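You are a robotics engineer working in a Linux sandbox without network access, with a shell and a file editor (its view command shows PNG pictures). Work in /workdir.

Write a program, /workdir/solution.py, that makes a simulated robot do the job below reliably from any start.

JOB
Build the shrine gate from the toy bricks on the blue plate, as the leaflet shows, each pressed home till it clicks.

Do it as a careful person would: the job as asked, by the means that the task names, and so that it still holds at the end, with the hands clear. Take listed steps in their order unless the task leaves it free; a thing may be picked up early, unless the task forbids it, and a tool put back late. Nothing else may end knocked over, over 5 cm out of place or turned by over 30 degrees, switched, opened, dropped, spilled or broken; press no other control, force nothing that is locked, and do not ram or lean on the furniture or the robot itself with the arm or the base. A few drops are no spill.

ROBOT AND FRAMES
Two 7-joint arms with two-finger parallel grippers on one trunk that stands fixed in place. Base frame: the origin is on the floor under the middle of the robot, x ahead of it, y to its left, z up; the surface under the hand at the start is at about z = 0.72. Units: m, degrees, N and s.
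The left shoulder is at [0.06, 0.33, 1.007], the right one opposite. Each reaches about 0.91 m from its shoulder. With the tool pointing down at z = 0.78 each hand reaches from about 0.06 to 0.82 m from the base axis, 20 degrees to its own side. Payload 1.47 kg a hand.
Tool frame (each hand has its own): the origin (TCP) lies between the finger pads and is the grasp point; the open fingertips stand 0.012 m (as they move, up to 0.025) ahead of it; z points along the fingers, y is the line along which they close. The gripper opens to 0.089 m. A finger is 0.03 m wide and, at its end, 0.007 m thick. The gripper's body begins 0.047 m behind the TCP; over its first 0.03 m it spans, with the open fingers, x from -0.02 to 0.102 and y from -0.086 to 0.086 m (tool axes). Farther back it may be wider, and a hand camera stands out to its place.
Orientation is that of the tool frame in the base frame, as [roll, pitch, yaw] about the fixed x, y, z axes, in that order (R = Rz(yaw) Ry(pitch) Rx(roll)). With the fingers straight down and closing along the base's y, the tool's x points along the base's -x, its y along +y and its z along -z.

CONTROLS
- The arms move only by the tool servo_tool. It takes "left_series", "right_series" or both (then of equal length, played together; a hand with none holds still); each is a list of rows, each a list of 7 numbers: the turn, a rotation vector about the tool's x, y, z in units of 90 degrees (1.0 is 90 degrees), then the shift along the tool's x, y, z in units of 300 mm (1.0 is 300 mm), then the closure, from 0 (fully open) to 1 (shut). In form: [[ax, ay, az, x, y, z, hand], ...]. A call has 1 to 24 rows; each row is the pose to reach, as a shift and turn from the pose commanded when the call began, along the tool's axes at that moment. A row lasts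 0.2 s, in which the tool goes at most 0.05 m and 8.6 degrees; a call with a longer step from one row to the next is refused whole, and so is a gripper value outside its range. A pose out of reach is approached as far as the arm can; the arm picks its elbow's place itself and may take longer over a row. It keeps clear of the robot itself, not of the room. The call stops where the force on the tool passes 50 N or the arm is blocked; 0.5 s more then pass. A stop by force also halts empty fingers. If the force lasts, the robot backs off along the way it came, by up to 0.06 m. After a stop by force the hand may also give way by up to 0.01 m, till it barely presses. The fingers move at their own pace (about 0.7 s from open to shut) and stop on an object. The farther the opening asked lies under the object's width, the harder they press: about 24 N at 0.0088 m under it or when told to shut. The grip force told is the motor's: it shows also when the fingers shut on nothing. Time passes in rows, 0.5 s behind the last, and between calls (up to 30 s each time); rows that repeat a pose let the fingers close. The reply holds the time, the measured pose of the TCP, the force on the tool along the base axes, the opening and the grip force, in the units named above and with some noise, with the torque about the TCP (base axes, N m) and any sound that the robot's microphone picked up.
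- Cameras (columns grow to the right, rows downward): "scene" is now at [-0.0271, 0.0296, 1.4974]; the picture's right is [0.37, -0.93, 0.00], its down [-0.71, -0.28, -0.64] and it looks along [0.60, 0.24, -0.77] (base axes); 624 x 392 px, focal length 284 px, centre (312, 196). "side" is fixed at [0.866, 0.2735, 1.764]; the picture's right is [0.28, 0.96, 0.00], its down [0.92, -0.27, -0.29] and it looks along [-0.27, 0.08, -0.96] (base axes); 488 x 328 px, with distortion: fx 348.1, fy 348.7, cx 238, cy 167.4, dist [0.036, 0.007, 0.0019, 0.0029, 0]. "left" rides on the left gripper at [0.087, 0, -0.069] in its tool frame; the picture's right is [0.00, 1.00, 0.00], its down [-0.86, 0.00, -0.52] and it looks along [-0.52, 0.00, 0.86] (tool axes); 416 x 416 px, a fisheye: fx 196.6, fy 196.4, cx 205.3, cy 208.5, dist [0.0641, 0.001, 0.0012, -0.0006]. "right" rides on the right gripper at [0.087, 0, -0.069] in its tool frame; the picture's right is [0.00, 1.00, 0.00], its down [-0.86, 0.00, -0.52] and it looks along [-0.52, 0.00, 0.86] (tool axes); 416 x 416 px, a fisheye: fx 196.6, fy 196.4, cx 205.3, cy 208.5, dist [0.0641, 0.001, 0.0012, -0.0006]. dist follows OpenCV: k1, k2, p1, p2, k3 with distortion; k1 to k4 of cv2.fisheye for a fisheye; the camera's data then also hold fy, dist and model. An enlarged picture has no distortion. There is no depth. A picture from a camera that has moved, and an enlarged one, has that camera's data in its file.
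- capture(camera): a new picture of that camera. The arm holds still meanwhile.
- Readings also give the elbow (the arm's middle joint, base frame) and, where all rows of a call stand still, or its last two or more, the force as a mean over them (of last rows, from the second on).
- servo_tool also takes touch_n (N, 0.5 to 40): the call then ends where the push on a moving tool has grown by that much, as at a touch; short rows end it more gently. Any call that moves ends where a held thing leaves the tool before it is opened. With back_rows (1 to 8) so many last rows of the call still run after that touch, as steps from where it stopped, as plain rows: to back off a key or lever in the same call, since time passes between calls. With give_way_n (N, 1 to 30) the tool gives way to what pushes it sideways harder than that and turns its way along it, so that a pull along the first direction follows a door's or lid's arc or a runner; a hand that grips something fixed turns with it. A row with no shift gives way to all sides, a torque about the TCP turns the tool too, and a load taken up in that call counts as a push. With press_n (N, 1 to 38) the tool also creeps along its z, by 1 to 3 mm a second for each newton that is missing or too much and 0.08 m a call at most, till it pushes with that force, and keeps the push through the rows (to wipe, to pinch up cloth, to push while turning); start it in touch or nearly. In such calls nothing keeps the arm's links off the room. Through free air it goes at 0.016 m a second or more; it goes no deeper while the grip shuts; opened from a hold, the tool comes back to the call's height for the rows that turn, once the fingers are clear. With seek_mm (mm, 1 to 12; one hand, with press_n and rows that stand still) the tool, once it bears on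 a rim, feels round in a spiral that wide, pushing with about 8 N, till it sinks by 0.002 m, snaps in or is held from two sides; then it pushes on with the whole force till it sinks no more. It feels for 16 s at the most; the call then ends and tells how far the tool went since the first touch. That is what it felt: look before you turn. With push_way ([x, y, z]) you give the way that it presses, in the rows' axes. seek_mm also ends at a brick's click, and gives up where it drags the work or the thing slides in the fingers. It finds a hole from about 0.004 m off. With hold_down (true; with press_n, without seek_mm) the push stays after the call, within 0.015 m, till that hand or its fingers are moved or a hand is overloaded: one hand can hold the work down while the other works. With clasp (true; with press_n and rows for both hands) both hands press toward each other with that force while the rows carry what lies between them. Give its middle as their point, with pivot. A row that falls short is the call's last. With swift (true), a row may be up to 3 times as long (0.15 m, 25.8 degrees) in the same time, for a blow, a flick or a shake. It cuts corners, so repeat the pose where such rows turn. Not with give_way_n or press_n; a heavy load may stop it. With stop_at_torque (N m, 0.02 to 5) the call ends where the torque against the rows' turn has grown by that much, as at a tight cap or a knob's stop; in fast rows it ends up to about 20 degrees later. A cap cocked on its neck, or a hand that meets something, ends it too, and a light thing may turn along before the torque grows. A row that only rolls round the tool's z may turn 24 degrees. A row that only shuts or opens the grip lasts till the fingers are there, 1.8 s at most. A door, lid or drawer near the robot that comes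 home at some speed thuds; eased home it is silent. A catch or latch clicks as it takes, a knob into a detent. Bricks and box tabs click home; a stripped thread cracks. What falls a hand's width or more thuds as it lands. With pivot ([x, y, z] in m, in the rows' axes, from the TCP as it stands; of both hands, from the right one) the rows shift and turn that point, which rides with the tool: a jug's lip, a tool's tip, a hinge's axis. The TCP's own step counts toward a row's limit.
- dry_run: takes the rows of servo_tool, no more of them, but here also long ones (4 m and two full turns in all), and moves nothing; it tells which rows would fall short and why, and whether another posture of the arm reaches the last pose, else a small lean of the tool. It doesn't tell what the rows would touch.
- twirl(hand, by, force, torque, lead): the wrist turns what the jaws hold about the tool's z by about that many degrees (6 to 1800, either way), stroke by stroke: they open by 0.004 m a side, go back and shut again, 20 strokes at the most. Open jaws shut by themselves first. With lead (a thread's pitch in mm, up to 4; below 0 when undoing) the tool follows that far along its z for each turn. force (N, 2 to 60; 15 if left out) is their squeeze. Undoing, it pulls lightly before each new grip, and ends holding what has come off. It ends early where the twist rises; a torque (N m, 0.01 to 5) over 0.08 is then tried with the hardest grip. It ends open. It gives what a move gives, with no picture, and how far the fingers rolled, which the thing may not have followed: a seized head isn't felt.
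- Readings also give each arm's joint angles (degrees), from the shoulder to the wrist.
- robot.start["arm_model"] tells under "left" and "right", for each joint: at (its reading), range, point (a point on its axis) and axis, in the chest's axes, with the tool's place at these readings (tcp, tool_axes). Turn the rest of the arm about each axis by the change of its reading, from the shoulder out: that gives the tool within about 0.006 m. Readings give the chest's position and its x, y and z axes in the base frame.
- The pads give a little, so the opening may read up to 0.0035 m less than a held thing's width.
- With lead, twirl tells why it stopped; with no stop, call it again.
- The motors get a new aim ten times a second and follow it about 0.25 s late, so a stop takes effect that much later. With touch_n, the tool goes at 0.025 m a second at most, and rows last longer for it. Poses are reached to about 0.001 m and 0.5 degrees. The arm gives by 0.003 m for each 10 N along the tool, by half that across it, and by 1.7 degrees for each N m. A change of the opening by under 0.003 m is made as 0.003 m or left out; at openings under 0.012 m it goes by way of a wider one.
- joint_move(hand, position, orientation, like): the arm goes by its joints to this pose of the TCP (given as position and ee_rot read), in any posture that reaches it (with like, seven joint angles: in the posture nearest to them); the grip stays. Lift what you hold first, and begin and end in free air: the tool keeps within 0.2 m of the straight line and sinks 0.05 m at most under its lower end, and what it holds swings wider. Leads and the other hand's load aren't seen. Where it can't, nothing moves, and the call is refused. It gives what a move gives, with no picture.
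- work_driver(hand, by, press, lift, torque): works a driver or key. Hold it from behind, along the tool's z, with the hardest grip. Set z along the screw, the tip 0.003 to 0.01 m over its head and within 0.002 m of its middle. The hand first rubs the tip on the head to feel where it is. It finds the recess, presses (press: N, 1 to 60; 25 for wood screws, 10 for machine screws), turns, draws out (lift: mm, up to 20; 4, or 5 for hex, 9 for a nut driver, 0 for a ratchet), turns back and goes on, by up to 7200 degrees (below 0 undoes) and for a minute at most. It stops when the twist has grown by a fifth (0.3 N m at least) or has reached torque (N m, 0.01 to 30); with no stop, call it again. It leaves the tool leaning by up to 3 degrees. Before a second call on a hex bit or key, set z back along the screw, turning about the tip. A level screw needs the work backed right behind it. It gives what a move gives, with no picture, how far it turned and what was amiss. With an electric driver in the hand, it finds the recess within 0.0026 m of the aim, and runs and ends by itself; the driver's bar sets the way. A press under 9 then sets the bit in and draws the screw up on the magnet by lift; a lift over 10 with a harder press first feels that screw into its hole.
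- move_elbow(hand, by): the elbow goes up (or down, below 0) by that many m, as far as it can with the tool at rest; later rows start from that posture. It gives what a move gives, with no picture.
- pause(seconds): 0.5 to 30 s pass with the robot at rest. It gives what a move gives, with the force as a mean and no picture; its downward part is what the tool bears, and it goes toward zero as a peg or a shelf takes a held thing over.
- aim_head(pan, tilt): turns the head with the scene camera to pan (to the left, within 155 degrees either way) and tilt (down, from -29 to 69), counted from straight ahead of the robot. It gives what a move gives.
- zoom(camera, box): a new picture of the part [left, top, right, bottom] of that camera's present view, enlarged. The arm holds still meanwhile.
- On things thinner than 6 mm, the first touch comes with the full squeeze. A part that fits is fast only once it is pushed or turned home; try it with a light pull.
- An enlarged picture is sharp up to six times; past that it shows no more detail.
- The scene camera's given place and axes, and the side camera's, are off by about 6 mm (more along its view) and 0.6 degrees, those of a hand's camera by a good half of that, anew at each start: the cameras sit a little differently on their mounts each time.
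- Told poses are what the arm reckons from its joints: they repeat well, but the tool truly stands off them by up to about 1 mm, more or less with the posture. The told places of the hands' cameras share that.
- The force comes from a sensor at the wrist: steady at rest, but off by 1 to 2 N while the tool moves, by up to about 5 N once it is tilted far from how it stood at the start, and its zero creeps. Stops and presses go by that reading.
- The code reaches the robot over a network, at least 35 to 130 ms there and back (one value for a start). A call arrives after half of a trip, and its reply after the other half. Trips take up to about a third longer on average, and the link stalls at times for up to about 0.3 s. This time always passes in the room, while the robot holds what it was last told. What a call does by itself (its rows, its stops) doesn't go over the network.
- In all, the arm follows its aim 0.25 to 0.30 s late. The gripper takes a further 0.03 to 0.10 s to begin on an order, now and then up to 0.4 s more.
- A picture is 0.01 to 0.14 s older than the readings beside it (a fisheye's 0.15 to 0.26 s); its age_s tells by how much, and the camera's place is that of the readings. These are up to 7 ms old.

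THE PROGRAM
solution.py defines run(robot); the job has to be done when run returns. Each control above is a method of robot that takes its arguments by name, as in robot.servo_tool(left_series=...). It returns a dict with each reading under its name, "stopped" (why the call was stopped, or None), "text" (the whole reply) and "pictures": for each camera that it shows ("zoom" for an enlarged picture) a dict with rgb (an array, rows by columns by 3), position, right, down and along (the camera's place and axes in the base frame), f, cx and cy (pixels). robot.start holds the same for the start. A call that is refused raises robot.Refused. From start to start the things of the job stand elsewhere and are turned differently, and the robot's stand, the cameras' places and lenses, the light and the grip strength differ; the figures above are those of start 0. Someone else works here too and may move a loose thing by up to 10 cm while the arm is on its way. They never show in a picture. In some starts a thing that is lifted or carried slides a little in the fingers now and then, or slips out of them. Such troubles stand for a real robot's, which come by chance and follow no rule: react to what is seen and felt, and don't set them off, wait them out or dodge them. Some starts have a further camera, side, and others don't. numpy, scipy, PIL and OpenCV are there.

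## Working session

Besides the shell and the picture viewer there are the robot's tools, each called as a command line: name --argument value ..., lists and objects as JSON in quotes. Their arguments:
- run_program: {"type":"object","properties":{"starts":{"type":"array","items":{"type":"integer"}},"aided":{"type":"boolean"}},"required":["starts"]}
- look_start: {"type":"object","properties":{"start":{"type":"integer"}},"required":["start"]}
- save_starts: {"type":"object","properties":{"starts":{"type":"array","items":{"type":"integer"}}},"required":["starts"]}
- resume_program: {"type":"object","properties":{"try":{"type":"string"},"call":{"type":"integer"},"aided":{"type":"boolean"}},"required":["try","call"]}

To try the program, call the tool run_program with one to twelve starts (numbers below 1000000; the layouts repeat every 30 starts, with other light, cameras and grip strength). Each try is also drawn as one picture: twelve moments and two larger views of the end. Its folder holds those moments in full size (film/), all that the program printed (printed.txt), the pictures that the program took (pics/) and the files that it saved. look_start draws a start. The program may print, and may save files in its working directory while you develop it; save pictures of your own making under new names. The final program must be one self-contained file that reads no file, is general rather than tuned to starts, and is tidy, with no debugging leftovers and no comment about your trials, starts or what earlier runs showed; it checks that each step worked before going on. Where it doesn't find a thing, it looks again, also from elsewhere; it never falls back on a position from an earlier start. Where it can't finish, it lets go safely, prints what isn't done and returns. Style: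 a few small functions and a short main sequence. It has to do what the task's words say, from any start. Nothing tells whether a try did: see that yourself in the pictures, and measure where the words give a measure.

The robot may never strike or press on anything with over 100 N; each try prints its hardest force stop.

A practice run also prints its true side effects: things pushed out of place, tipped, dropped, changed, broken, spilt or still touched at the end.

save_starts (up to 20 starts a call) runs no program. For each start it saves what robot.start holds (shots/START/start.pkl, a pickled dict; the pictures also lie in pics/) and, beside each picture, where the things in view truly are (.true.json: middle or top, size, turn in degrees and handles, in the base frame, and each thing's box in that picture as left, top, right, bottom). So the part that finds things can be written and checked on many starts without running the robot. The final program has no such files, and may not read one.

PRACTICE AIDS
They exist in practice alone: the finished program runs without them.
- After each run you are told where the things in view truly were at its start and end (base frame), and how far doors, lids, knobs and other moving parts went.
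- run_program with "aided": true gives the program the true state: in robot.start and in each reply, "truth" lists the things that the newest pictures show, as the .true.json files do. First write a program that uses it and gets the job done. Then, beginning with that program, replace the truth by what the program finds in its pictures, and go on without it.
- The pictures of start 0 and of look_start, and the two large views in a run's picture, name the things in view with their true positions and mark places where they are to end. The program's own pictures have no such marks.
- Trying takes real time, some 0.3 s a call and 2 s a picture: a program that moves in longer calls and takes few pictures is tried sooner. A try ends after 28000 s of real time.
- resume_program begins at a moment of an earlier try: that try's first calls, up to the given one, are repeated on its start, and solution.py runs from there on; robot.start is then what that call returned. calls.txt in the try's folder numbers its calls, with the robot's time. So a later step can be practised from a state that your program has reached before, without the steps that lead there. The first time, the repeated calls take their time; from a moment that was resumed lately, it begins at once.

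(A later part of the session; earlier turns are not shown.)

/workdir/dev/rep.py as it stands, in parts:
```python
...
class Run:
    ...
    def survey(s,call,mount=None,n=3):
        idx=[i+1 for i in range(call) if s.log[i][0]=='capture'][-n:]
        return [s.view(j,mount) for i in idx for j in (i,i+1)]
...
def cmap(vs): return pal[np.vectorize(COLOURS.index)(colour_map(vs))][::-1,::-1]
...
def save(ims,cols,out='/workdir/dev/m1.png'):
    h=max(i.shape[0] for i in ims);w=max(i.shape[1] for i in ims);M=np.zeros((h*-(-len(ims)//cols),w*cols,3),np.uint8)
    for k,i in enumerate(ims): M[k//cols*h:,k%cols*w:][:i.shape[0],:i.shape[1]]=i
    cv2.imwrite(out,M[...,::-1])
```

run_program --starts '[0,4,7]' --aided true

```text
start 0: the program ran to its end; ended at 311 s after 167 calls; force stops 0; side effects: gate is still touched; picture: runs/016_start0/film.png
truly, at the start (base frame, m): blue base plate middle [0.696, 0.366, 0.725], turned 110.0 degrees; grey two-by-two brick middle [0.549, 0.57, 0.732], turned -62.0 degrees; grey two-by-two brick middle [0.653, -0.012, 0.732], turned -119.0 degrees; red two-by-two brick middle [0.557, 0.437, 0.732], turned -73.0 degrees; red two-by-two brick middle [0.61, 0.609, 0.732], turned -119.0 degrees; red two-by-two brick middle [0.602, 0.275, 0.732], turned -95.0 degrees; red two-by-two brick middle [0.483, 0.258, 0.732], turned -110.0 degrees; red two-by-eight building plate middle [0.463, 0.069, 0.725], turned -79.0 degrees; yellow two-by-two brick middle [0.517, 0.516, 0.732], turned -93.0 degrees; red two-by-two brick middle [0.705, 0.507, 0.732], turned -84.0 degrees; red two-by-two brick middle [0.646, 0.521, 0.732], turned 101.0 degrees; red two-by-eight brick middle [0.698, 0.097, 0.732], turned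 76.0 degrees; black two-by-four brick middle [0.626, 0.199, 0.732], turned -108.0 degrees; black two-by-three sloped brick middle [0.7, 0.21, 0.732], turned -64.0 degrees; black two-by-three sloped brick middle [0.698, 0.567, 0.732], turned 86.0 degrees; leaflet middle [0.378, 0.575, 0.853], turned 91.0 degrees
truly, at the end (base frame, m): blue base plate middle [0.7, 0.366, 0.725], turned 110.0 degrees; grey two-by-two brick middle [0.672, 0.387, 0.742], turned -91.0 degrees; grey two-by-two brick middle [0.688, 0.396, 0.981], turned -70.0 degrees; red two-by-two brick middle [0.557, 0.437, 0.732], turned -73.0 degrees; red two-by-two brick middle [0.61, 0.609, 0.732], turned -119.0 degrees; red two-by-two brick middle [0.602, 0.275, 0.732], turned -95.0 degrees; red two-by-two brick middle [0.483, 0.258, 0.732], turned -110.0 degrees; red two-by-eight building plate middle [0.463, 0.069, 0.725], turned -79.0 degrees; yellow two-by-two brick middle [0.517, 0.516, 0.732], turned -93.0 degrees; red two-by-two brick middle [0.705, 0.507, 0.732], turned -84.0 degrees; red two-by-two brick middle [0.646, 0.521, 0.732], turned 101.0 degrees; red two-by-eight brick middle [0.698, 0.097, 0.732], turned 76.0 degrees; black two-by-four brick middle [0.626, 0.199, 0.732], turned -108.0 degrees; black two-by-three sloped brick middle [0.7, 0.21, 0.732], turned -64.0 degrees; black two-by-three sloped brick middle [0.698, 0.567, 0.732], turned 86.0 degrees; leaflet middle [0.378, 0.575, 0.853], turned 91.0 degrees
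1] [] cpu 0.5
[127 230s] find_base [698.24 367.02 720.02] 110.0 [] cpu 1.9
[127 230s] find_pieces red2x8plate(0.464,0.070,102) red2x2brick(0.483,0.258,160) red2x2brick(0.557,0.438,107) red2x2brick(0.602,0.275,85) red2x2brick(0.610,0.609,150) red2x2brick(0.646,0.522,101) red2x8brick(0.699,0.098,76) red2x2brick(0.704,0.508,97) yellow2x2brick(0.517,0.517,87) grey2x2brick(0.600,0.355,106) black2x4brick(0.626,0.200,72) black2x3slope(0.700,0.211,-64) black2x3slope(0.698,0.567,86) [] cpu 5.8
[127 230s] PICK grey 2x2 brick [599.68 354.5 ] polar [540.23   2.6  750.8   13.63   0.02  -0.03]
[132 247s]     4 z=0.7505  F [0.3, -0.1, -0.1] w 0.0425  
[133 248s]      z=0.7507  F [0.0, -0.1, 0.0] w 0.0317  
[134 249s] pick moved [-0.04  0.7  -0.1   0.04  0.02  0.25] w 0.0317 [83] cpu 0.1
[136 254s] sight held [ 0.21  1.07  0.01  0.   -0.01 -0.02] base [-0.27  0.25 -0.03 -0.   -0.01 -0.03] z 0.7200 seat z 0.7569 [76, 88, 79, 79, 84, 78] cpu 0.2
[138 256s]     4 z=0.7843 off [ 0.5  -0.22 27.42] tilt [-0.1  -0.19] yaw 0.1 F [0.1, -0.2, 0.1] w 0.0317  the force on the tool 
Setback: the grey 2x2 brick met something over its seat.
[143 265s]     2.5 z=0.7505  F [0.2, -0.2, 0.0] w 0.0317  the force on the tool 
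[144 266s]      z=0.7505  F [0.2, -0.2, -0.2] w 0.0425  
[145 267s] put_down [599.56 353.56] [] cpu 0.5
[155 280s] find_base [699.12 367.04 719.76] 109.9 [] cpu 2.0
[155 280s] find_pieces red2x8plate(0.464,0.070,102) red2x2brick(0.483,0.258,160) red2x2brick(0.557,0.438,107) red2x2brick(0.602,0.275,86) red2x2brick(0.610,0.610,61) red2x2brick(0.646,0.522,101) red2x8brick(0.699,0.098,76) red2x2brick(0.704,0.508,97) yellow2x2brick(0.516,0.517,87) grey2x2brick(0.600,0.353,106) black2x4brick(0.626,0.200,72) black2x3slope(0.700,0.210,-64) black2x3slope(0.698,0.568,86) [] cpu 7.1
[155 280s] PICK grey 2x2 brick [600.36 353.34] polar [540.85   2.47 750.6   13.66   0.03  -0.05]
[160 298s]     4 z=0.7504  F [0.2, -0.3, 0.1] w 0.0416  
[161 299s]      z=0.7505  F [0.1, -0.2, 0.1] w 0.0317  
[162 300s] pick moved [-0.1   0.98  0.1   0.05  0.02  0.35] w 0.0317 [83] cpu 0.1
[164 305s] sight held [-0.3   0.25 -0.43  0.   -0.03  0.06] base [-0.18  0.18  0.11  0.    0.01  0.05] z 0.7199 seat z 0.7571 [80, 81, 45, 59, 61, 64] cpu 0.3
[166 308s]     4 z=0.7844 off [-0.35 -0.39 27.33] tilt [0.05 0.05] yaw 0.2 F [-0.2, -0.2, -0.2] w 0.0317  the force on the tool 
Setback: the grey 2x2 brick met something over its seat.
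Not done: the grey 2x2 brick could not be built in.
[167 310s] end; cpu 56

start 4: the program ran to its end; ended at 887 s after 517 calls; force stops 0; side effects: none; picture: runs/016_start4/film.png
truly, at the start (base frame, m): blue base plate middle [0.698, 0.368, 0.725], turned 101.0 degrees; grey two-by-two brick middle [0.601, 0.579, 0.732], turned -108.0 degrees; grey two-by-two brick middle [0.547, 0.134, 0.732], turned -71.0 degrees; red two-by-two brick middle [0.541, 0.429, 0.732], turned -92.0 degrees; red two-by-two brick middle [0.58, 0.659, 0.732], turned -69.0 degrees; red two-by-two brick middle [0.551, 0.333, 0.732], turned -85.0 degrees; red two-by-two brick middle [0.682, 0.233, 0.732], turned -72.0 degrees; red two-by-eight building plate middle [0.455, 0.141, 0.725], turned -93.0 degrees; yellow two-by-two brick middle [0.565, 0.494, 0.732], turned -108.0 degrees; red two-by-two brick middle [0.7, 0.494, 0.732], turned -77.0 degrees; red two-by-two brick middle [0.672, 0.557, 0.732], turned 106.0 degrees; red two-by-eight brick middle [0.71, 0.101, 0.732], turned 76.0 degrees; black two-by-four brick middle [0.61, 0.404, 0.732], turned -74.0 degrees; black two-by-three sloped brick middle [0.607, 0.189, 0.732], turned -70.0 degrees; black two-by-three sloped brick middle [0.799, 0.466, 0.732], turned 55.0 degrees; leaflet middle [0.411, 0.485, 0.853], turned 91.0 degrees
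truly, at the end (base frame, m): blue base plate middle [0.681, 0.367, 0.725], turned 102.0 degrees; grey two-by-two brick middle [0.674, 0.399, 0.738], turned 12.0 degrees; grey two-by-two brick middle [0.688, 0.336, 0.738], turned -78.0 degrees; red two-by-two brick middle [0.688, 0.336, 0.802], turned 102.0 degrees; red two-by-two brick middle [0.688, 0.336, 0.776], turned -168.0 degrees; red two-by-two brick middle [0.674, 0.399, 0.802], turned 12.0 degrees; red two-by-two brick middle [0.688, 0.336, 0.757], turned 12.0 degrees; red two-by-eight building plate middle [0.681, 0.367, 0.789], turned -78.0 degrees; yellow two-by-two brick middle [0.681, 0.367, 0.802], turned -168.0 degrees; red two-by-two brick middle [0.674, 0.399, 0.757], turned -167.0 degrees; red two-by-two brick middle [0.674, 0.399, 0.776], turned 13.0 degrees; red two-by-eight brick middle [0.681, 0.367, 0.821], turned 102.0 degrees; black two-by-four brick middle [0.711, 0.219, 0.732], turned -97.0 degrees; black two-by-three sloped brick middle [0.607, 0.189, 0.732], turned -70.0 degrees; black two-by-three sloped brick middle [0.799, 0.466, 0.732], turned 55.0 degrees; leaflet middle [0.411, 0.485, 0.853], turned 91.0 degrees
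 0.17] z 0.7201 seat z 0.8377 [70, 89, 60, 62, 63, 49] cpu 0.3
[430 763s]     2 z=0.8387 off [-0.06 -0.61  0.96] tilt [-0.21  0.47] yaw 0.0 F [-0.3, 0.4, 0.6] w 0.0316  the force on the tool 
[431 767s]     38 z=0.8366 off [ 0.08 -0.47 -1.14] tilt [0.19 0.47] yaw 0.2 F [0.4, 0.8, -1.1] w 0.0316  the force on the tool click
[432 768s]      z=0.8372 off [ 0.42  0.32 -0.54] tilt [0.19 0.17] yaw 0.2 F [0.0, 0.7, -0.3] w 0.0415  
[434 770s] release base [1.03 0.6  0.06 0.03 0.01 0.38] [86, 60, 64, 59, 49, 85] cpu 0.2
[434 770s] ==== STEP 11 black 2x4 brick
[434 770s] PICK black 2x4 brick [609.44 404.29] polar [551.51  10.34 749.36 -84.84 -29.93  -2.77]
[439 783s]     4 z=0.7493  F [0.3, 1.2, -0.2] w 0.0415  
[440 784s]      z=0.7497  F [0.1, 1.4, 0.5] w 0.0316  
[441 785s] pick moved [ 0.51 -0.06  0.41  0.06 -0.06  0.01] w 0.0316 [78] cpu 0.1
[446 795s]     2.5 z=0.7497  F [0.2, 1.2, 0.4] w 0.0316  the force on the tool 
[447 796s]      z=0.7497  F [0.1, 1.2, -0.1] w 0.0418  
[448 798s] put_down [670.49 522.27] [] cpu 0.4
[448 798s] PICK black 2x4 brick [670.49 522.27] polar [640.05  17.48 750.67  97.77   0.     0.  ]
[455 814s]     4 z=0.7507  F [0.0, 0.8, -0.2] w 0.0418  
[456 815s]      z=0.7505  F [0.1, 0.8, -0.1] w 0.0316  
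[457 816s] pick moved [-0.55  0.35  0.    0.    0.    0.14] w 0.0316 [80] cpu 0.1
[460 821s] sight held [-1.19  0.43 -0.23 -0.    0.14 -0.15] base [-0.2   0.32 -0.05  0.01 -0.04  0.1 ] z 0.7201 seat z 0.8599 [66, 81, 48, 55, 55, 55] cpu 0.3
[462 824s]     4 z=0.8677 off [0.12 0.11 7.83] tilt [0.11 0.12] yaw -0.1 F [0.0, 0.6, -0.2] w 0.0316  
[463 824s] sight FAILED the base plate is not where it was seen [79, 66, 23, 43, 68, 67]
Setback: the base plate is not where it was seen.
[468 833s]     2.5 z=0.7665  F [0.7, 0.4, 1.6] w 0.0316  the force on the tool 
[469 834s]      z=0.7664  F [0.0, 1.1, 0.7] w 0.0425  
[470 835s] put_down [710.18 216.  ] [] cpu 0.4
[481 850s] find_base FAILED the blue plate is not in sight []
Setback: the blue plate is not in sight.
[490 860s] find_base FAILED the blue plate is not in sight []
Setback: the blue plate is not in sight.
[499 869s] find_base FAILED the blue plate is not in sight []
Setback: the blue plate is not in sight.
[508 878s] find_base FAILED the blue plate is not in sight []
Setback: the blue plate is not in sight.
[517 887s] find_base FAILED the blue plate is not in sight []
Setback: the blue plate is not in sight.
Not done: the black 2x4 brick could not be built in.
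[517 887s] end; cpu 91

start 7: the program ran to its end; ended at 330 s after 175 calls; force stops 0; side effects: none; picture: runs/016_start7/film.png
truly, at the start (base frame, m): blue base plate middle [0.63, 0.331, 0.725], turned 98.0 degrees; grey two-by-two brick middle [0.735, 0.468, 0.732], turned -90.0 degrees; grey two-by-two brick middle [0.566, -0.002, 0.732], turned -102.0 degrees; red two-by-two brick middle [0.55, 0.425, 0.732], turned -80.0 degrees; red two-by-two brick middle [0.638, 0.62, 0.732], turned -108.0 degrees; red two-by-two brick middle [0.532, 0.338, 0.732], turned -78.0 degrees; red two-by-two brick middle [0.542, 0.148, 0.732], turned -114.0 degrees; red two-by-eight building plate middle [0.444, 0.132, 0.725], turned -95.0 degrees; yellow two-by-two brick middle [0.62, 0.559, 0.732], turned -103.0 degrees; red two-by-two brick middle [0.803, 0.396, 0.732], turned -55.0 degrees; red two-by-two brick middle [0.579, 0.479, 0.732], turned 79.0 degrees; red two-by-eight brick middle [0.675, 0.122, 0.732], turned 83.0 degrees; black two-by-four brick middle [0.526, 0.26, 0.732], turned -99.0 degrees; black two-by-three sloped brick middle [0.611, 0.092, 0.732], turned -96.0 degrees; black two-by-three sloped brick middle [0.802, 0.575, 0.732], turned 56.0 degrees; leaflet middle [0.381, 0.434, 0.853], turned 91.0 degrees
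truly, at the end (base frame, m): blue base plate middle [0.63, 0.331, 0.725], turned 98.0 degrees; grey two-by-two brick middle [0.704, 0.455, 0.732], turned 7.0 degrees; grey two-by-two brick middle [0.566, -0.002, 0.732], turned -102.0 degrees; red two-by-two brick middle [0.55, 0.425, 0.732], turned -80.0 degrees; red two-by-two brick middle [0.638, 0.62, 0.732], turned -108.0 degrees; red two-by-two brick middle [0.532, 0.338, 0.732], turned -78.0 degrees; red two-by-two brick middle [0.542, 0.148, 0.732], turned -114.0 degrees; red two-by-eight building plate middle [0.444, 0.132, 0.725], turned -95.0 degrees; yellow two-by-two brick middle [0.62, 0.559, 0.732], turned -103.0 degrees; red two-by-two brick middle [0.803, 0.396, 0.732], turned -55.0 degrees; red two-by-two brick middle [0.579, 0.479, 0.732], turned 79.0 degrees; red two-by-eight brick middle [0.675, 0.122, 0.732], turned 83.0 degrees; black two-by-four brick middle [0.526, 0.26, 0.732], turned -99.0 degrees; black two-by-three sloped brick middle [0.611, 0.092, 0.732], turned -96.0 degrees; black two-by-three sloped brick middle [0.802, 0.575, 0.732], turned 56.0 degrees; leaflet middle [0.381, 0.434, 0.853], turned 91.0 degrees
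t FAILED the base plate is not where it was seen [82, 86, 67, 86, 86, 81]
Setback: the base plate is not where it was seen.
[129 241s]     2.5 z=0.7507  F [0.4, 0.1, 0.3] w 0.0316  the force on the tool 
[130 242s]      z=0.7506  F [0.4, 0.1, 0.0] w 0.0424  
[131 244s] put_down [720.03 358.94] [] cpu 0.4
[141 256s] find_base [630.48 331.25 719.91] 98.3 [] cpu 1.7
[141 256s] find_pieces red2x8plate(0.446,0.132,84) red2x2brick(0.533,0.338,12) red2x2brick(0.543,0.148,65) red2x2brick(0.550,0.425,100) red2x2brick(0.580,0.480,169) red2x2brick(0.639,0.621,162) red2x8brick(0.676,0.122,83) red2x2brick(0.803,0.396,125) yellow2x2brick(0.621,0.560,167) grey2x2brick(0.567,-0.002,168) grey2x2brick(0.720,0.359,97) black2x4brick(0.527,0.261,81) black2x3slope(0.612,0.092,-96) black2x3slope(0.804,0.576,57) [] cpu 5.7
[141 256s] PICK grey 2x2 brick [719.91 359.39] polar [660.55   2.55 750.58   4.87   0.04  -0.05]
[146 273s]     4 z=0.7510  F [0.1, -0.3, -0.2] w 0.0424  
[147 274s]      z=0.7510  F [-0.1, -0.4, -0.2] w 0.0316  
[148 276s] pick moved [-0.07  0.79  0.12  0.05  0.03 -0.11] w 0.0316 [86] cpu 0.2
[150 281s] sight held [ 0.41  0.1  -0.05  0.   -0.03  0.03] base [-0.12 -0.11 -0.18 -0.   -0.01 -0.02] z 0.7197 seat z 0.7571 [76, 96, 86, 84, 93, 88] cpu 0.2
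[152 284s]     4 z=0.7655 off [ 0.37 -0.04  8.38] tilt [-0.21 -0.1 ] yaw -0.2 F [0.2, 0.1, 0.2] w 0.0316  
[153 284s] sight FAILED the base plate is not where it was seen [78, 85, 87, 87, 61, 49]
Setback: the base plate is not where it was seen.
[158 294s]     2.5 z=0.7507  F [0.1, -0.1, 0.3] w 0.0316  the force on the tool 
[159 295s]      z=0.7506  F [0.0, -0.5, -0.3] w 0.0424  
[160 296s] put_down [720.14 359.12] [] cpu 0.5
[171 311s] find_base [630.44 331.29 719.93] 98.2 [] cpu 2.7
[171 311s] find_pieces red2x8plate(0.445,0.132,85) red2x2brick(0.533,0.338,-169) red2x2brick(0.543,0.148,155) red2x2brick(0.550,0.425,100) red2x2brick(0.580,0.480,169) red2x2brick(0.639,0.621,72) red2x8brick(0.676,0.122,83) red2x2brick(0.803,0.396,125) yellow2x2brick(0.621,0.560,167) grey2x2brick(0.567,-0.002,168) grey2x2brick(0.720,0.359,98) black2x4brick(0.527,0.261,81) black2x3slope(0.612,0.092,-96) black2x3slope(0.804,0.576,57) [] cpu 7.2
[171 311s] PICK grey 2x2 brick [720.02 358.65] polar [660.63   2.48 750.64   5.27   0.04  -0.05]
[174 327s] pick FAILED the grey 2x2 brick is not where it was seen [8]
Setback: the grey 2x2 brick is not where it was seen.
Not done: the grey 2x2 brick could not be built in.
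[175 330s] end; cpu 55
```

```bash
cd /workdir; grep -v "find_pieces" runs/016_start0/printed.txt | cut -c1-170 | head -42
```

```text
[14 24s] find_base [697.32 366.92 720.45] 110.0 [] cpu 1.9
[23 42s] calibrate rms 0.16 [-1.57 -0.16  1.24 -0.17  0.18  0.  ] [] cpu 0.0
[23 42s] find_base [695.95 366.98 720.  ] 110.1 [] cpu 1.9
[23 42s] ==== STEP 0 grey 2x2 brick
[23 42s] PICK grey 2x2 brick [549.08 570.53] polar [545.02  26.19 750.86   1.46   0.01  -0.01]
[29 61s]     4 z=0.7508  F [0.0, -0.2, -0.2] w 0.042  
[30 63s]      z=0.7509  F [0.1, 0.0, -0.2] w 0.0317  
[31 64s] pick moved [-0.03  0.91 -0.18  0.01  0.01 -0.14] w 0.0317 [82] cpu 0.1
[34 71s] sight held [ 0.48  0.87  0.13 -0.   -0.06 -0.04] base [-0.13  0.29  0.19  0.   -0.    0.01] z 0.7202 seat z 0.7572 [79, 96, 87, 86, 93, 90] cpu 0.2
[36 74s]     4 z=0.7653 off [-0.28  0.52  8.06] tilt [-0.03  0.05] yaw -0.1 F [0.1, 0.1, 0.0] w 0.0317  
[37 74s] sight FAILED the base plate is not where it was seen [76, 87, 88, 88, 64, 55]
Setback: the base plate is not where it was seen.
[42 83s]     2.5 z=0.7506  F [0.1, -0.2, 0.4] w 0.0317  the force on the tool 
[43 84s]      z=0.7506  F [0.1, -0.1, 0.0] w 0.0425  
[44 85s] put_down [599.3  353.55] [] cpu 0.5
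[54 98s] find_base [695.76 367.11 719.99] 110.0 [] cpu 1.8
[54 98s] PICK grey 2x2 brick [599.84 353.6 ] polar [540.34   2.5  750.75  13.74   0.04  -0.05]
[59 114s]     4 z=0.7507  F [0.2, -0.1, -0.2] w 0.0416  
[60 116s]      z=0.7509  F [0.2, -0.1, 0.0] w 0.0319  
[61 117s] pick moved [-0.24  0.61 -0.04  0.05  0.03  0.42] w 0.0319 [82] cpu 0.2
[62 121s]      z=0.8029  F [0.2, -0.1, 0.1] w 0.0  the held thing left t 
Setback: the move was stopped: stopped in row 16 (left hand): the held thing left the tool; the commanded pose is now the measured one.
[72 133s] find_base [695.87 367.02 719.85] 110.1 [] cpu 1.8
[72 133s] PICK grey 2x2 brick [653.67 -11.16] polar [684.71 -29.88 750.27   0.78  -0.    -0.03]
[76 147s]     4 z=0.7507  F [0.2, 0.0, -0.2] w 0.0416  
[77 149s]      z=0.7505  F [0.1, -0.3, -0.1] w 0.0317  
[78 151s] pick moved [-0.21  0.44  0.41  0.03 -0.   -0.21] w 0.0317 [89] cpu 0.1
[80 155s] sight held [ 0.43  0.5   0.07  0.   -0.05 -0.05] base [-0.2   0.29  0.08 -0.   -0.    0.  ] z 0.7199 seat z 0.7570 [74, 88, 78, 79, 84, 79] cpu 0.2
[82 158s]     4 z=0.7846 off [ 0.22  0.54 27.65] tilt [-0.22  0.03] yaw 0.2 F [0.2, -0.2, -0.3] w 0.0317  the force on the tool 
Setback: the grey 2x2 brick met something over its seat.
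[87 166s]     2.5 z=0.7507  F [0.2, 0.0, 0.2] w 0.0317  the force on the tool 
[88 167s]      z=0.7507  F [0.2, -0.1, -0.2] w 0.0425  
[89 169s] put_down [599.73 353.44] [] cpu 0.5
[99 181s] find_base [697.14 367.11 719.88] 110.0 [] cpu 1.7
[99 181s] PICK grey 2x2 brick [599.75 353.2 ] polar [540.23   2.46 750.61  13.83   0.03  -0.05]
[104 197s]     4 z=0.7505  F [-0.2, -0.2, 0.0] w 0.042  
[105 199s]      z=0.7507  F [0.0, -0.2, 0.0] w 0.0317  
[106 200s] pick moved [-0.39  0.47  0.08  0.05  0.01  0.36] w 0.0317 [83] cpu 0.1
[108 205s] sight held [-0.46  1.03 -0.49 -0.    0.    0.07] base [-0.33  0.14 -0.03  0.    0.01  0.02] z 0.7199 seat z 0.7572 [82, 81, 46, 59, 61, 65] cpu 0.2
[110 208s]     4 z=0.7847 off [-0.21 -0.36 27.47] tilt [ 0.18 -0.07] yaw -0.2 F [0.0, -0.2, 0.4] w 0.0317  the force on the tool 
Setback: the grey 2x2 brick met something over its seat.
[115 216s]     2.5 z=0.7507  F [0.1, 0.0, -0.2] w 0.0317  the force on the tool 
```

```bash
cd /workdir && grep -v "find_pieces" runs/016_start4/printed.txt | grep -E "STEP|off|FAILED|Setback|release|put_down|PICK" | sed -e 's/the force on the tool/T/' -e 's/cpu.*//' | cut -c1-150 | head -130
```

```text
[22 42s] ==== STEP 0 grey 2x2 brick
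[22 42s] PICK grey 2x2 brick [601.22 579.59] polar [596.    24.76 750.17 -41.54   0.    -0.01]
[35 74s]     4 z=0.7650 off [0.12 0.3  8.12] tilt [ 0.05 -0.08] yaw -0.2 F [-0.2, 0.1, -0.1] w 0.0316  
[36 74s] sight FAILED the base plate is not where it was seen [77, 84, 85, 85, 59, 49]
Setback: the base plate is not where it was seen.
[43 86s] put_down [619.87 305.49] [] 
[53 98s] PICK grey 2x2 brick [619.95 305.22] polar [560.49  -2.54 750.8    4.57   0.05  -0.02]
[65 128s]     4 z=0.7652 off [ 0.03 -0.12  8.19] tilt [-0.18  0.01] yaw -0.0 F [-0.1, 0.2, 0.0] w 0.0316  
[66 128s] sight FAILED the base plate is not where it was seen [77, 87, 71, 87, 87, 83]
Setback: the base plate is not where it was seen.
[73 140s] put_down [619.94 305.45] [] 
[84 154s] PICK grey 2x2 brick [619.9  306.86] polar [560.38  -2.37 750.57   4.39   0.03   0.01]
[96 184s]     4 z=0.7652 off [ 0.42 -0.25  8.14] tilt [-0.    0.12] yaw 0.3 F [-0.2, 0.4, -0.1] w 0.0316  
[99 187s]     2 z=0.7606 off [-0.26 -0.48  3.08] tilt [-0.03  0.03] yaw -0.2 F [0.0, 0.3, 0.1] w 0.0316  T 
[100 191s]     20 z=0.7575 off [-0.24  0.88 -0.02] tilt [-0.03  0.53] yaw -0.2 F [-0.4, 0.4, 0.4] w 0.0316  T click
[101 192s]      z=0.7573 off [-0.57  1.3  -0.22] tilt [0.07 0.03] yaw -0.2 F [-0.2, 0.2, -0.1] w 0.0425  
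[103 194s] release base [ 0.41  0.98 -0.32 -0.01 -0.03 -0.19] [88, 55, 67, 66, 61, 79] 
[103 194s] ==== STEP 1 grey 2x2 brick
[103 194s] PICK grey 2x2 brick [546.67 134.27] polar [524.57 -21.91 750.44  41.15  -0.01   0.02]
[114 214s]     4 z=0.7657 off [-0.03  0.1   7.81] tilt [-0.05 -0.1 ] yaw -0.0 F [0.0, 0.3, -0.2] w 0.0316  
[115 214s] sight FAILED the base plate is not where it was seen [74, 80, 36, 48, 83, 83]
Setback: the base plate is not where it was seen.
[122 227s] put_down [615.1  100.26] [] 
[132 240s] PICK grey 2x2 brick [615.58 100.91] polar [600.96 -22.41 750.41  10.94   0.01   0.03]
[144 269s]     4 z=0.7647 off [ 0.29 -0.03  7.64] tilt [-0.04 -0.01] yaw 0.0 F [0.0, 0.5, -0.3] w 0.0316  
[147 272s]     2 z=0.7608 off [-0.15  0.29  3.39] tilt [ 0.03 -0.01] yaw 0.1 F [-0.1, 0.4, -0.1] w 0.0316  T 
[148 276s]     20 z=0.7572 off [-0.13 -1.44 -0.21] tilt [ 0.03 -0.61] yaw 0.2 F [-0.3, 0.7, 0.0] w 0.0316  T click
[149 277s]      z=0.7571 off [ 0.3  -2.39 -0.31] tilt [-0.07 -0.11] yaw -0.3 F [0.0, 0.4, -0.2] w 0.0425  
[151 279s] release base [-0.33  1.68 -0.17  0.    0.01  0.  ] [86, 50, 56, 57, 47, 87] 
[151 279s] ==== STEP 2 red 2x2 brick
[151 279s] PICK red 2x2 brick [699.59 494.11] polar [660.29  14.39 750.14  -1.74  -0.    -0.06]
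[163 301s]     4 z=0.7865 off [-0.28 -0.37  7.94] tilt [0.07 0.06] yaw -0.0 F [-0.2, 0.6, -0.5] w 0.0316  
[166 304s]     2 z=0.7828 off [-0.42 -0.09  4.05] tilt [0.06 0.06] yaw 0.1 F [-0.3, 0.5, -0.2] w 0.0316  T 
[167 308s]     20 z=0.7825 off [-0.26 -0.52  3.75] tilt [-0.14  0.26] yaw 0.1 F [-0.5, 0.4, 0.1] w 0.0316  T 
[170 310s]     2 z=0.7817 off [ 0.83 -0.28  3.02] tilt [-0.05 -0.42] yaw -0.2 F [0.0, 0.5, -0.3] w 0.0316  T 
[171 314s]     22 z=0.7785 off [ 0.81  0.76 -0.18] tilt [0.45 0.18] yaw -0.0 F [-0.3, 0.5, 0.1] w 0.0316  T click
[172 315s]      z=0.7783 off [ 0.46  1.98 -0.38] tilt [-0.05 -0.32] yaw -0.0 F [-0.1, 0.5, -0.5] w 0.0425  
[174 317s] release base [ 0.09  1.04  0.18  0.01  0.01 -0.01] [87, 49, 61, 60, 48, 76] 
[174 317s] ==== STEP 3 red 2x2 brick
[174 317s] PICK red 2x2 brick [681.78 232.45] polar [629.38  -8.92 750.53  25.51  -0.01  -0.02]
[186 339s]     4 z=0.7858 off [-0.02 -0.19  8.08] tilt [-0.15 -0.08] yaw 0.0 F [-0.3, 0.5, -0.9] w 0.0316  
[189 342s]     2 z=0.7800 off [0.68 0.09 2.77] tilt [-0.15 -0.  ] yaw -0.1 F [0.1, 0.5, -0.4] w 0.0316  T 
[190 346s]     20 z=0.7766 off [-0.23 -1.23 -0.63] tilt [ 0.05 -0.3 ] yaw -0.0 F [-0.3, 0.3, -0.2] w 0.0316  T click
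[191 348s]      z=0.7765 off [ 0.14 -1.92 -0.73] tilt [-0.05  0.1 ] yaw -0.1 F [-0.1, 0.5, -0.6] w 0.0425  
[193 349s] release base [ 1.43  1.23  0.04  0.01 -0.01  0.04] [82, 46, 54, 56, 47, 76] 
[193 349s] ==== STEP 4 red 2x2 brick
[193 349s] PICK red 2x2 brick [671.9  556.96] polar [652.63  20.35 750.31  -4.14  -0.02  -0.03]
[205 372s]     4 z=0.8049 off [-0.64  0.3   8.41] tilt [ 0.26 -0.13] yaw -0.1 F [-0.2, 0.5, -0.8] w 0.0316  
[208 375s]     2 z=0.8002 off [-0.29 -0.05  3.99] tilt [ 0.24 -0.19] yaw -0.3 F [-0.2, 0.4, -0.4] w 0.0316  T 
[209 379s]     20 z=0.7957 off [ 0.02  0.95 -0.51] tilt [0.14 0.31] yaw 0.1 F [-0.6, 0.5, 0.4] w 0.0316  T click
[210 380s]      z=0.7958 off [ 1.23  2.1  -0.42] tilt [-0.36  0.31] yaw 0.0 F [-0.3, 0.4, -0.8] w 0.0425  
[212 382s] release base [-0.61  1.54  0.34  0.02  0.01 -0.08] [78, 44, 55, 51, 43, 62] 
[212 382s] ==== STEP 5 red 2x2 brick
[212 382s] PICK red 2x2 brick [579.97 659.26] polar [615.45  32.34 750.24 -10.06   0.02   0.01]
[226 409s]     4 z=0.8043 off [ 0.55 -0.27  8.07] tilt [-0.03 -0.09] yaw -0.0 F [-0.2, 0.6, -0.7] w 0.0316  
[229 412s]     2 z=0.7990 off [0.19 0.56 3.39] tilt [ 0. -0.] yaw -0.1 F [0.0, 0.5, -0.4] w 0.0316  T 
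[230 416s]     20 z=0.7959 off [ 0.08 -0.22  0.29] tilt [ 0.  -0.6] yaw -0.1 F [-0.6, 0.7, 0.5] w 0.0316  T click
[231 417s]      z=0.7953 off [ 0.16  0.22 -0.31] tilt [-0.1 -0.1] yaw -0.1 F [-0.1, 0.5, -0.5] w 0.0425  
[233 419s] release base [-0.96  0.01  0.02 -0.    0.02 -0.1 ] [73, 43, 50, 48, 39, 72] 
[233 419s] ==== STEP 6 red 2x8 plate
[233 419s] PICK red 2x8 plate [456.3  141.73] polar [438.76 -25.41 744.18 -68.35  -0.06   0.06]
[245 440s]     4 z=0.8170 off [-0.18 -0.06  7.82] tilt [ 0.03 -0.12] yaw 0.2 F [-0.2, 0.7, -0.7] w 0.0316  
[248 443s]     2 z=0.8128 off [0.71 0.01 4.09] tilt [ 0.11 -0.12] yaw 0.2 F [0.1, 0.6, -0.3] w 0.0316  T 
[249 448s]     32 z=0.7920 off [  0.52   1.52 -16.7 ] tilt [0.3  1.88] yaw 0.2 F [5.4, 1.6, 24.5] w 0.0313  click
[250 450s]      z=0.7920 off [  0.57   1.86 -16.7 ] tilt [0.3  1.78] yaw 0.2 F [0.0, 0.7, -0.6] w 0.0425  
[252 452s] release FAILED the base plate is not where it was seen [28, 22, 22, 24, 24]
Setback: the base plate is not where it was seen.
[262 466s] ==== STEP 7 yellow 2x2 brick
[262 466s] PICK yellow 2x2 brick [564.38 493.61] polar [530.26  17.97 750.25 -36.52   0.01   0.02]
Setback: the move was stopped: stopped in row 4 (left hand): the held thing left the tool; the commanded pose is now the measured one.
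[280 498s] PICK yellow 2x2 brick [564.47 493.45] polar [530.29  17.95 750.22 -36.49   0.01   0.  ]
[294 529s]     4 z=0.8290 off [-0.18 -0.53  7.46] tilt [0.06 0.17] yaw 0.1 F [-0.1, 0.7, -0.7] w 0.0316  
[295 529s] sight FAILED the base plate is not where it was seen [73, 77, 77, 72, 61, 63]
Setback: the base plate is not where it was seen.
[297 532s] put_down FAILED the move was stopped: stopped in row 7 (left hand): the held thing left the tool; the commanded pose is now the measured on
Setback: the move was stopped: stopped in row 7 (left hand): the held thing left the tool; the commanded pose is now the measured one.
[307 545s] PICK yellow 2x2 brick [692.21 247.7 ] polar [637.53  -7.42 750.83 -82.05   0.02  -0.02]
[320 576s]     4 z=0.8291 off [-0.23 -0.63  7.87] tilt [0.07 0.25] yaw 0.3 F [-0.1, 0.5, -0.6] w 0.0316  
[323 579s]     2 z=0.8242 off [ 0.12 -0.3   2.9 ] tilt [-0.2  -0.22] yaw -0.1 F [0.2, 0.6, -0.1] w 0.0316  T 
[324 583s]     20 z=0.8210 off [ 0.26  0.47 -0.3 ] tilt [-0.1   0.18] yaw -0.1 F [-0.5, 0.8, 0.7] w 0.0316  T click
[325 584s]      z=0.8211 off [ 0.05  1.44 -0.2 ] tilt [-0.1   0.18] yaw 0.0 F [0.1, 0.5, -0.6] w 0.0425  
[327 586s] release base [-0.59  0.59  0.23  0.04  0.03  0.06] [85, 42, 58, 55, 41, 80] 
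[327 586s] ==== STEP 8 red 2x2 brick
[327 586s] PICK red 2x2 brick [550.44 333.64] polar [492.45   0.44 750.59   4.64   0.05   0.  ]
[341 612s]     4 z=0.8305 off [0.8  0.01 8.31] tilt [ 0.2  -0.04] yaw -0.1 F [0.0, 0.6, -0.6] w 0.0316  
[344 615s]     2 z=0.8257 off [ 0.29 -0.03  3.51] tilt [-0.29 -0.  ] yaw -0.1 F [-0.2, 0.7, -0.2] w 0.0316  T 
[345 618s]     20 z=0.8248 off [-0.8   0.58  2.62] tilt [0.21 0.7 ] yaw -0.2 F [0.0, 0.6, -0.5] w 0.0316  T 
[348 622s]     2 z=0.8244 off [-0.48  0.67  2.58] tilt [-0.19 -0.23] yaw 0.3 F [0.2, 0.6, -0.3] w 0.0316  T 
[349 626s]     22 z=0.8213 off [-0.41  0.96 -0.53] tilt [-0.29  0.37] yaw 0.3 F [-0.2, 0.4, 0.0] w 0.0316  T click
[350 627s]      z=0.8211 off [ 0.03  1.35 -0.73] tilt [-0.29 -0.13] yaw 0.3 F [0.1, 0.5, -0.6] w 0.0425  
[352 629s] release base [ 0.26  0.89 -0.2   0.02 -0.02  0.01] [80, 41, 52, 56, 47, 76] 
[352 629s] ==== STEP 9 red 2x2 brick
[352 629s] PICK red 2x2 brick [540.36 428.54] polar [492.31  11.54 750.05 -14.12  -0.01   0.01]
[367 656s]     4 z=0.8288 off [0.61 0.42 7.55] tilt [-0.27 -0.17] yaw -0.1 F [-0.2, 0.6, -0.4] w 0.0316  
[368 656s] sight FAILED the base plate is not where it was seen [76, 71, 69, 71, 46, 34]
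Setback: the base plate is not where it was seen.
[370 660s] put_down FAILED the move was stopped: stopped in row 6 (left hand): the held thing left the tool; the commanded pose is now the measured on
Setback: the move was stopped: stopped in row 6 (left hand): the held thing left the tool; the commanded pose is now the measured one.
[380 672s] PICK red 2x2 brick [694.06 209.15] polar [647.42 -10.76 750.81  11.29   0.02  -0.05]
[392 701s]     4 z=0.8292 off [1.48 0.26 7.97] tilt [ 0.18 -0.14] yaw 0.0 F [0.1, 0.5, -0.2] w 0.0316  
[395 704s]     2 z=0.8252 off [-0.06  0.23  3.4 ] tilt [ 0.2  -0.06] yaw 0.1 F [0.0, 0.6, 0.4] w 0.0316  T 
[396 708s]     20 z=0.8242 off [-0.77 -0.13  2.4 ] tilt [ 0.2  -0.26] yaw 0.1 F [-0.1, 0.6, -0.7] w 0.0316  T 
[399 711s]     2 z=0.8252 off [-0.6   0.48  3.55] tilt [-0.29  0.45] yaw -0.1 F [0.0, 0.4, 0.3] w 0.0316  T 
[400 714s]     22 z=0.8249 off [-0.54 -0.2   3.25] tilt [-0.18 -0.05] yaw 0.0 F [-0.5, 0.6, 1.0] w 0.0316  T 
[403 717s]     2 z=0.8250 off [-0.15  0.15  3.39] tilt [-0.16  0.  ] yaw 0.0 F [-0.1, 0.6, 0.3] w 0.0316  T 
[404 721s]     24 z=0.8248 off [-0.04  0.7   3.19] tilt [-0.26 -0.5 ] yaw 0.1 F [-0.6, 0.5, 0.7] w 0.0316  T 
[407 724s]     2 z=0.8244 off [0.49 0.37 2.84] tilt [0.15 0.23] yaw -0.1 F [-0.1, 0.7, 0.0] w 0.0316  T 
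[408 728s]     26 z=0.8204 off [ 0.67 -0.32 -1.16] tilt [-0.25 -0.57] yaw -0.1 F [-0.9, 0.9, 1.2] w 0.0316  T click
[409 730s]      z=0.8197 off [ 0.07 -1.07 -1.85] tilt [0.15 0.03] yaw -0.2 F [-0.3, 0.5, -0.1] w 0.0425  
[411 731s] release base [-1.56  0.89 -0.31  0.03  0.02  0.23] [78, 54, 59, 55, 46, 68] 
[411 731s] ==== STEP 10 red 2x8 brick
[411 731s] PICK red 2x8 brick [710.14 101.01] polar [689.27 -19.41 750.79 -84.64   0.13  -0.08]
[423 751s]     4 z=0.8487 off [0.4  0.16 8.07] tilt [-0.11  0.08] yaw 0.2 F [0.0, 0.6, -0.2] w 0.0316  
[426 754s]     2 z=0.8441 off [ 0.38 -0.03  3.24] tilt [-0.13  0.08] yaw 0.1 F [0.1, 0.7, 0.2] w 0.0316  T 
[427 759s]     38 z=0.8380 off [ 0.08 -0.8  -2.85] tilt [-0.03  1.98] yaw 0.2 F [-0.9, 0.6, 2.3] w 0.0316  T 
[430 763s]     2 z=0.8387 off [-0.06 -0.61  0.96] tilt [-0.21  0.47] yaw 0.0 F [-0.3, 0.4, 0.6] w 0.0316  T 
[431 767s]     38 z=0.8366 off [ 0.08 -0.47 -1.14] tilt [0.19 0.47] yaw 0.2 F [0.4, 0.8, -1.1] w 0.0316  T click
[432 768s]      z=0.8372 off [ 0.42  0.32 -0.54] tilt [0.19 0.17] yaw 0.2 F [0.0, 0.7, -0.3] w 0.0415  
[434 770s] release base [1.03 0.6  0.06 0.03 0.01 0.38] [86, 60, 64, 59, 49, 85] 
[434 770s] ==== STEP 11 black 2x4 brick
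[434 770s] PICK black 2x4 brick [609.44 404.29] polar [551.51  10.34 749.36 -84.84 -29.93  -2.77]
[448 798s] put_down [670.49 522.27] [] 
[448 798s] PICK black 2x4 brick [670.49 522.27] polar [640.05  17.48 750.67  97.77   0.     0.  ]
[462 824s]     4 z=0.8677 off [0.12 0.11 7.83] tilt [0.11 0.12] yaw -0.1 F [0.0, 0.6, -0.2] w 0.0316  
[463 824s] sight FAILED the base plate is not where it was seen [79, 66, 23, 43, 68, 67]
Setback: the base plate is not where it was seen.
[470 835s] put_down [710.18 216.  ] [] 
[481 850s] find_base FAILED the blue plate is not in sight []
Setback: the blue plate is not in sight.
[490 860s] find_base FAILED the blue plate is not in sight []
```

```bash
cd /workdir && cat > dev/t6.py <<'E'
from rep import *
r=Run('016_start4')
vs=r.survey(481)
c=cv2.resize(cmap(vs),None,fx=1.386,fy=1.386,interpolation=cv2.INTER_NEAREST)
r0=Run('016_start0');v0=r0.survey(72)
save([vs[1].rgb.astype(np.uint8),vs[3].rgb.astype(np.uint8),c[:,116:532],v0[1].rgb.astype(np.uint8),v0[3].rgb.astype(np.uint8),v0[5].rgb.astype(np.uint8)],3)
print([ (t['name'],t) for t in r0.log[70][2]['truth'] if 'grey' in t['name']][0])
E
python3 dev/t6.py; grep -c "held thing left t $" runs/016_start*/printed.txt; grep -c PICK runs/016_start*/printed.txt; grep -E -B3 "left t $" runs/016_start7/printed.txt | cut -c1-150
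```

```text
('grey two-by-two brick', {'name': 'grey two-by-two brick', 'centre': [0.668, 0.387, 0.742], 'size': [0.032, 0.032, 0.023], 'yaw': -90.0, 'tilt': 1, 'foot_top_z': [0.73, 0.754]})
runs/016_start0/printed.txt:1
runs/016_start4/printed.txt:1
runs/016_start7/printed.txt:0
runs/016_start0/printed.txt:6
runs/016_start4/printed.txt:19
runs/016_start7/printed.txt:6
```

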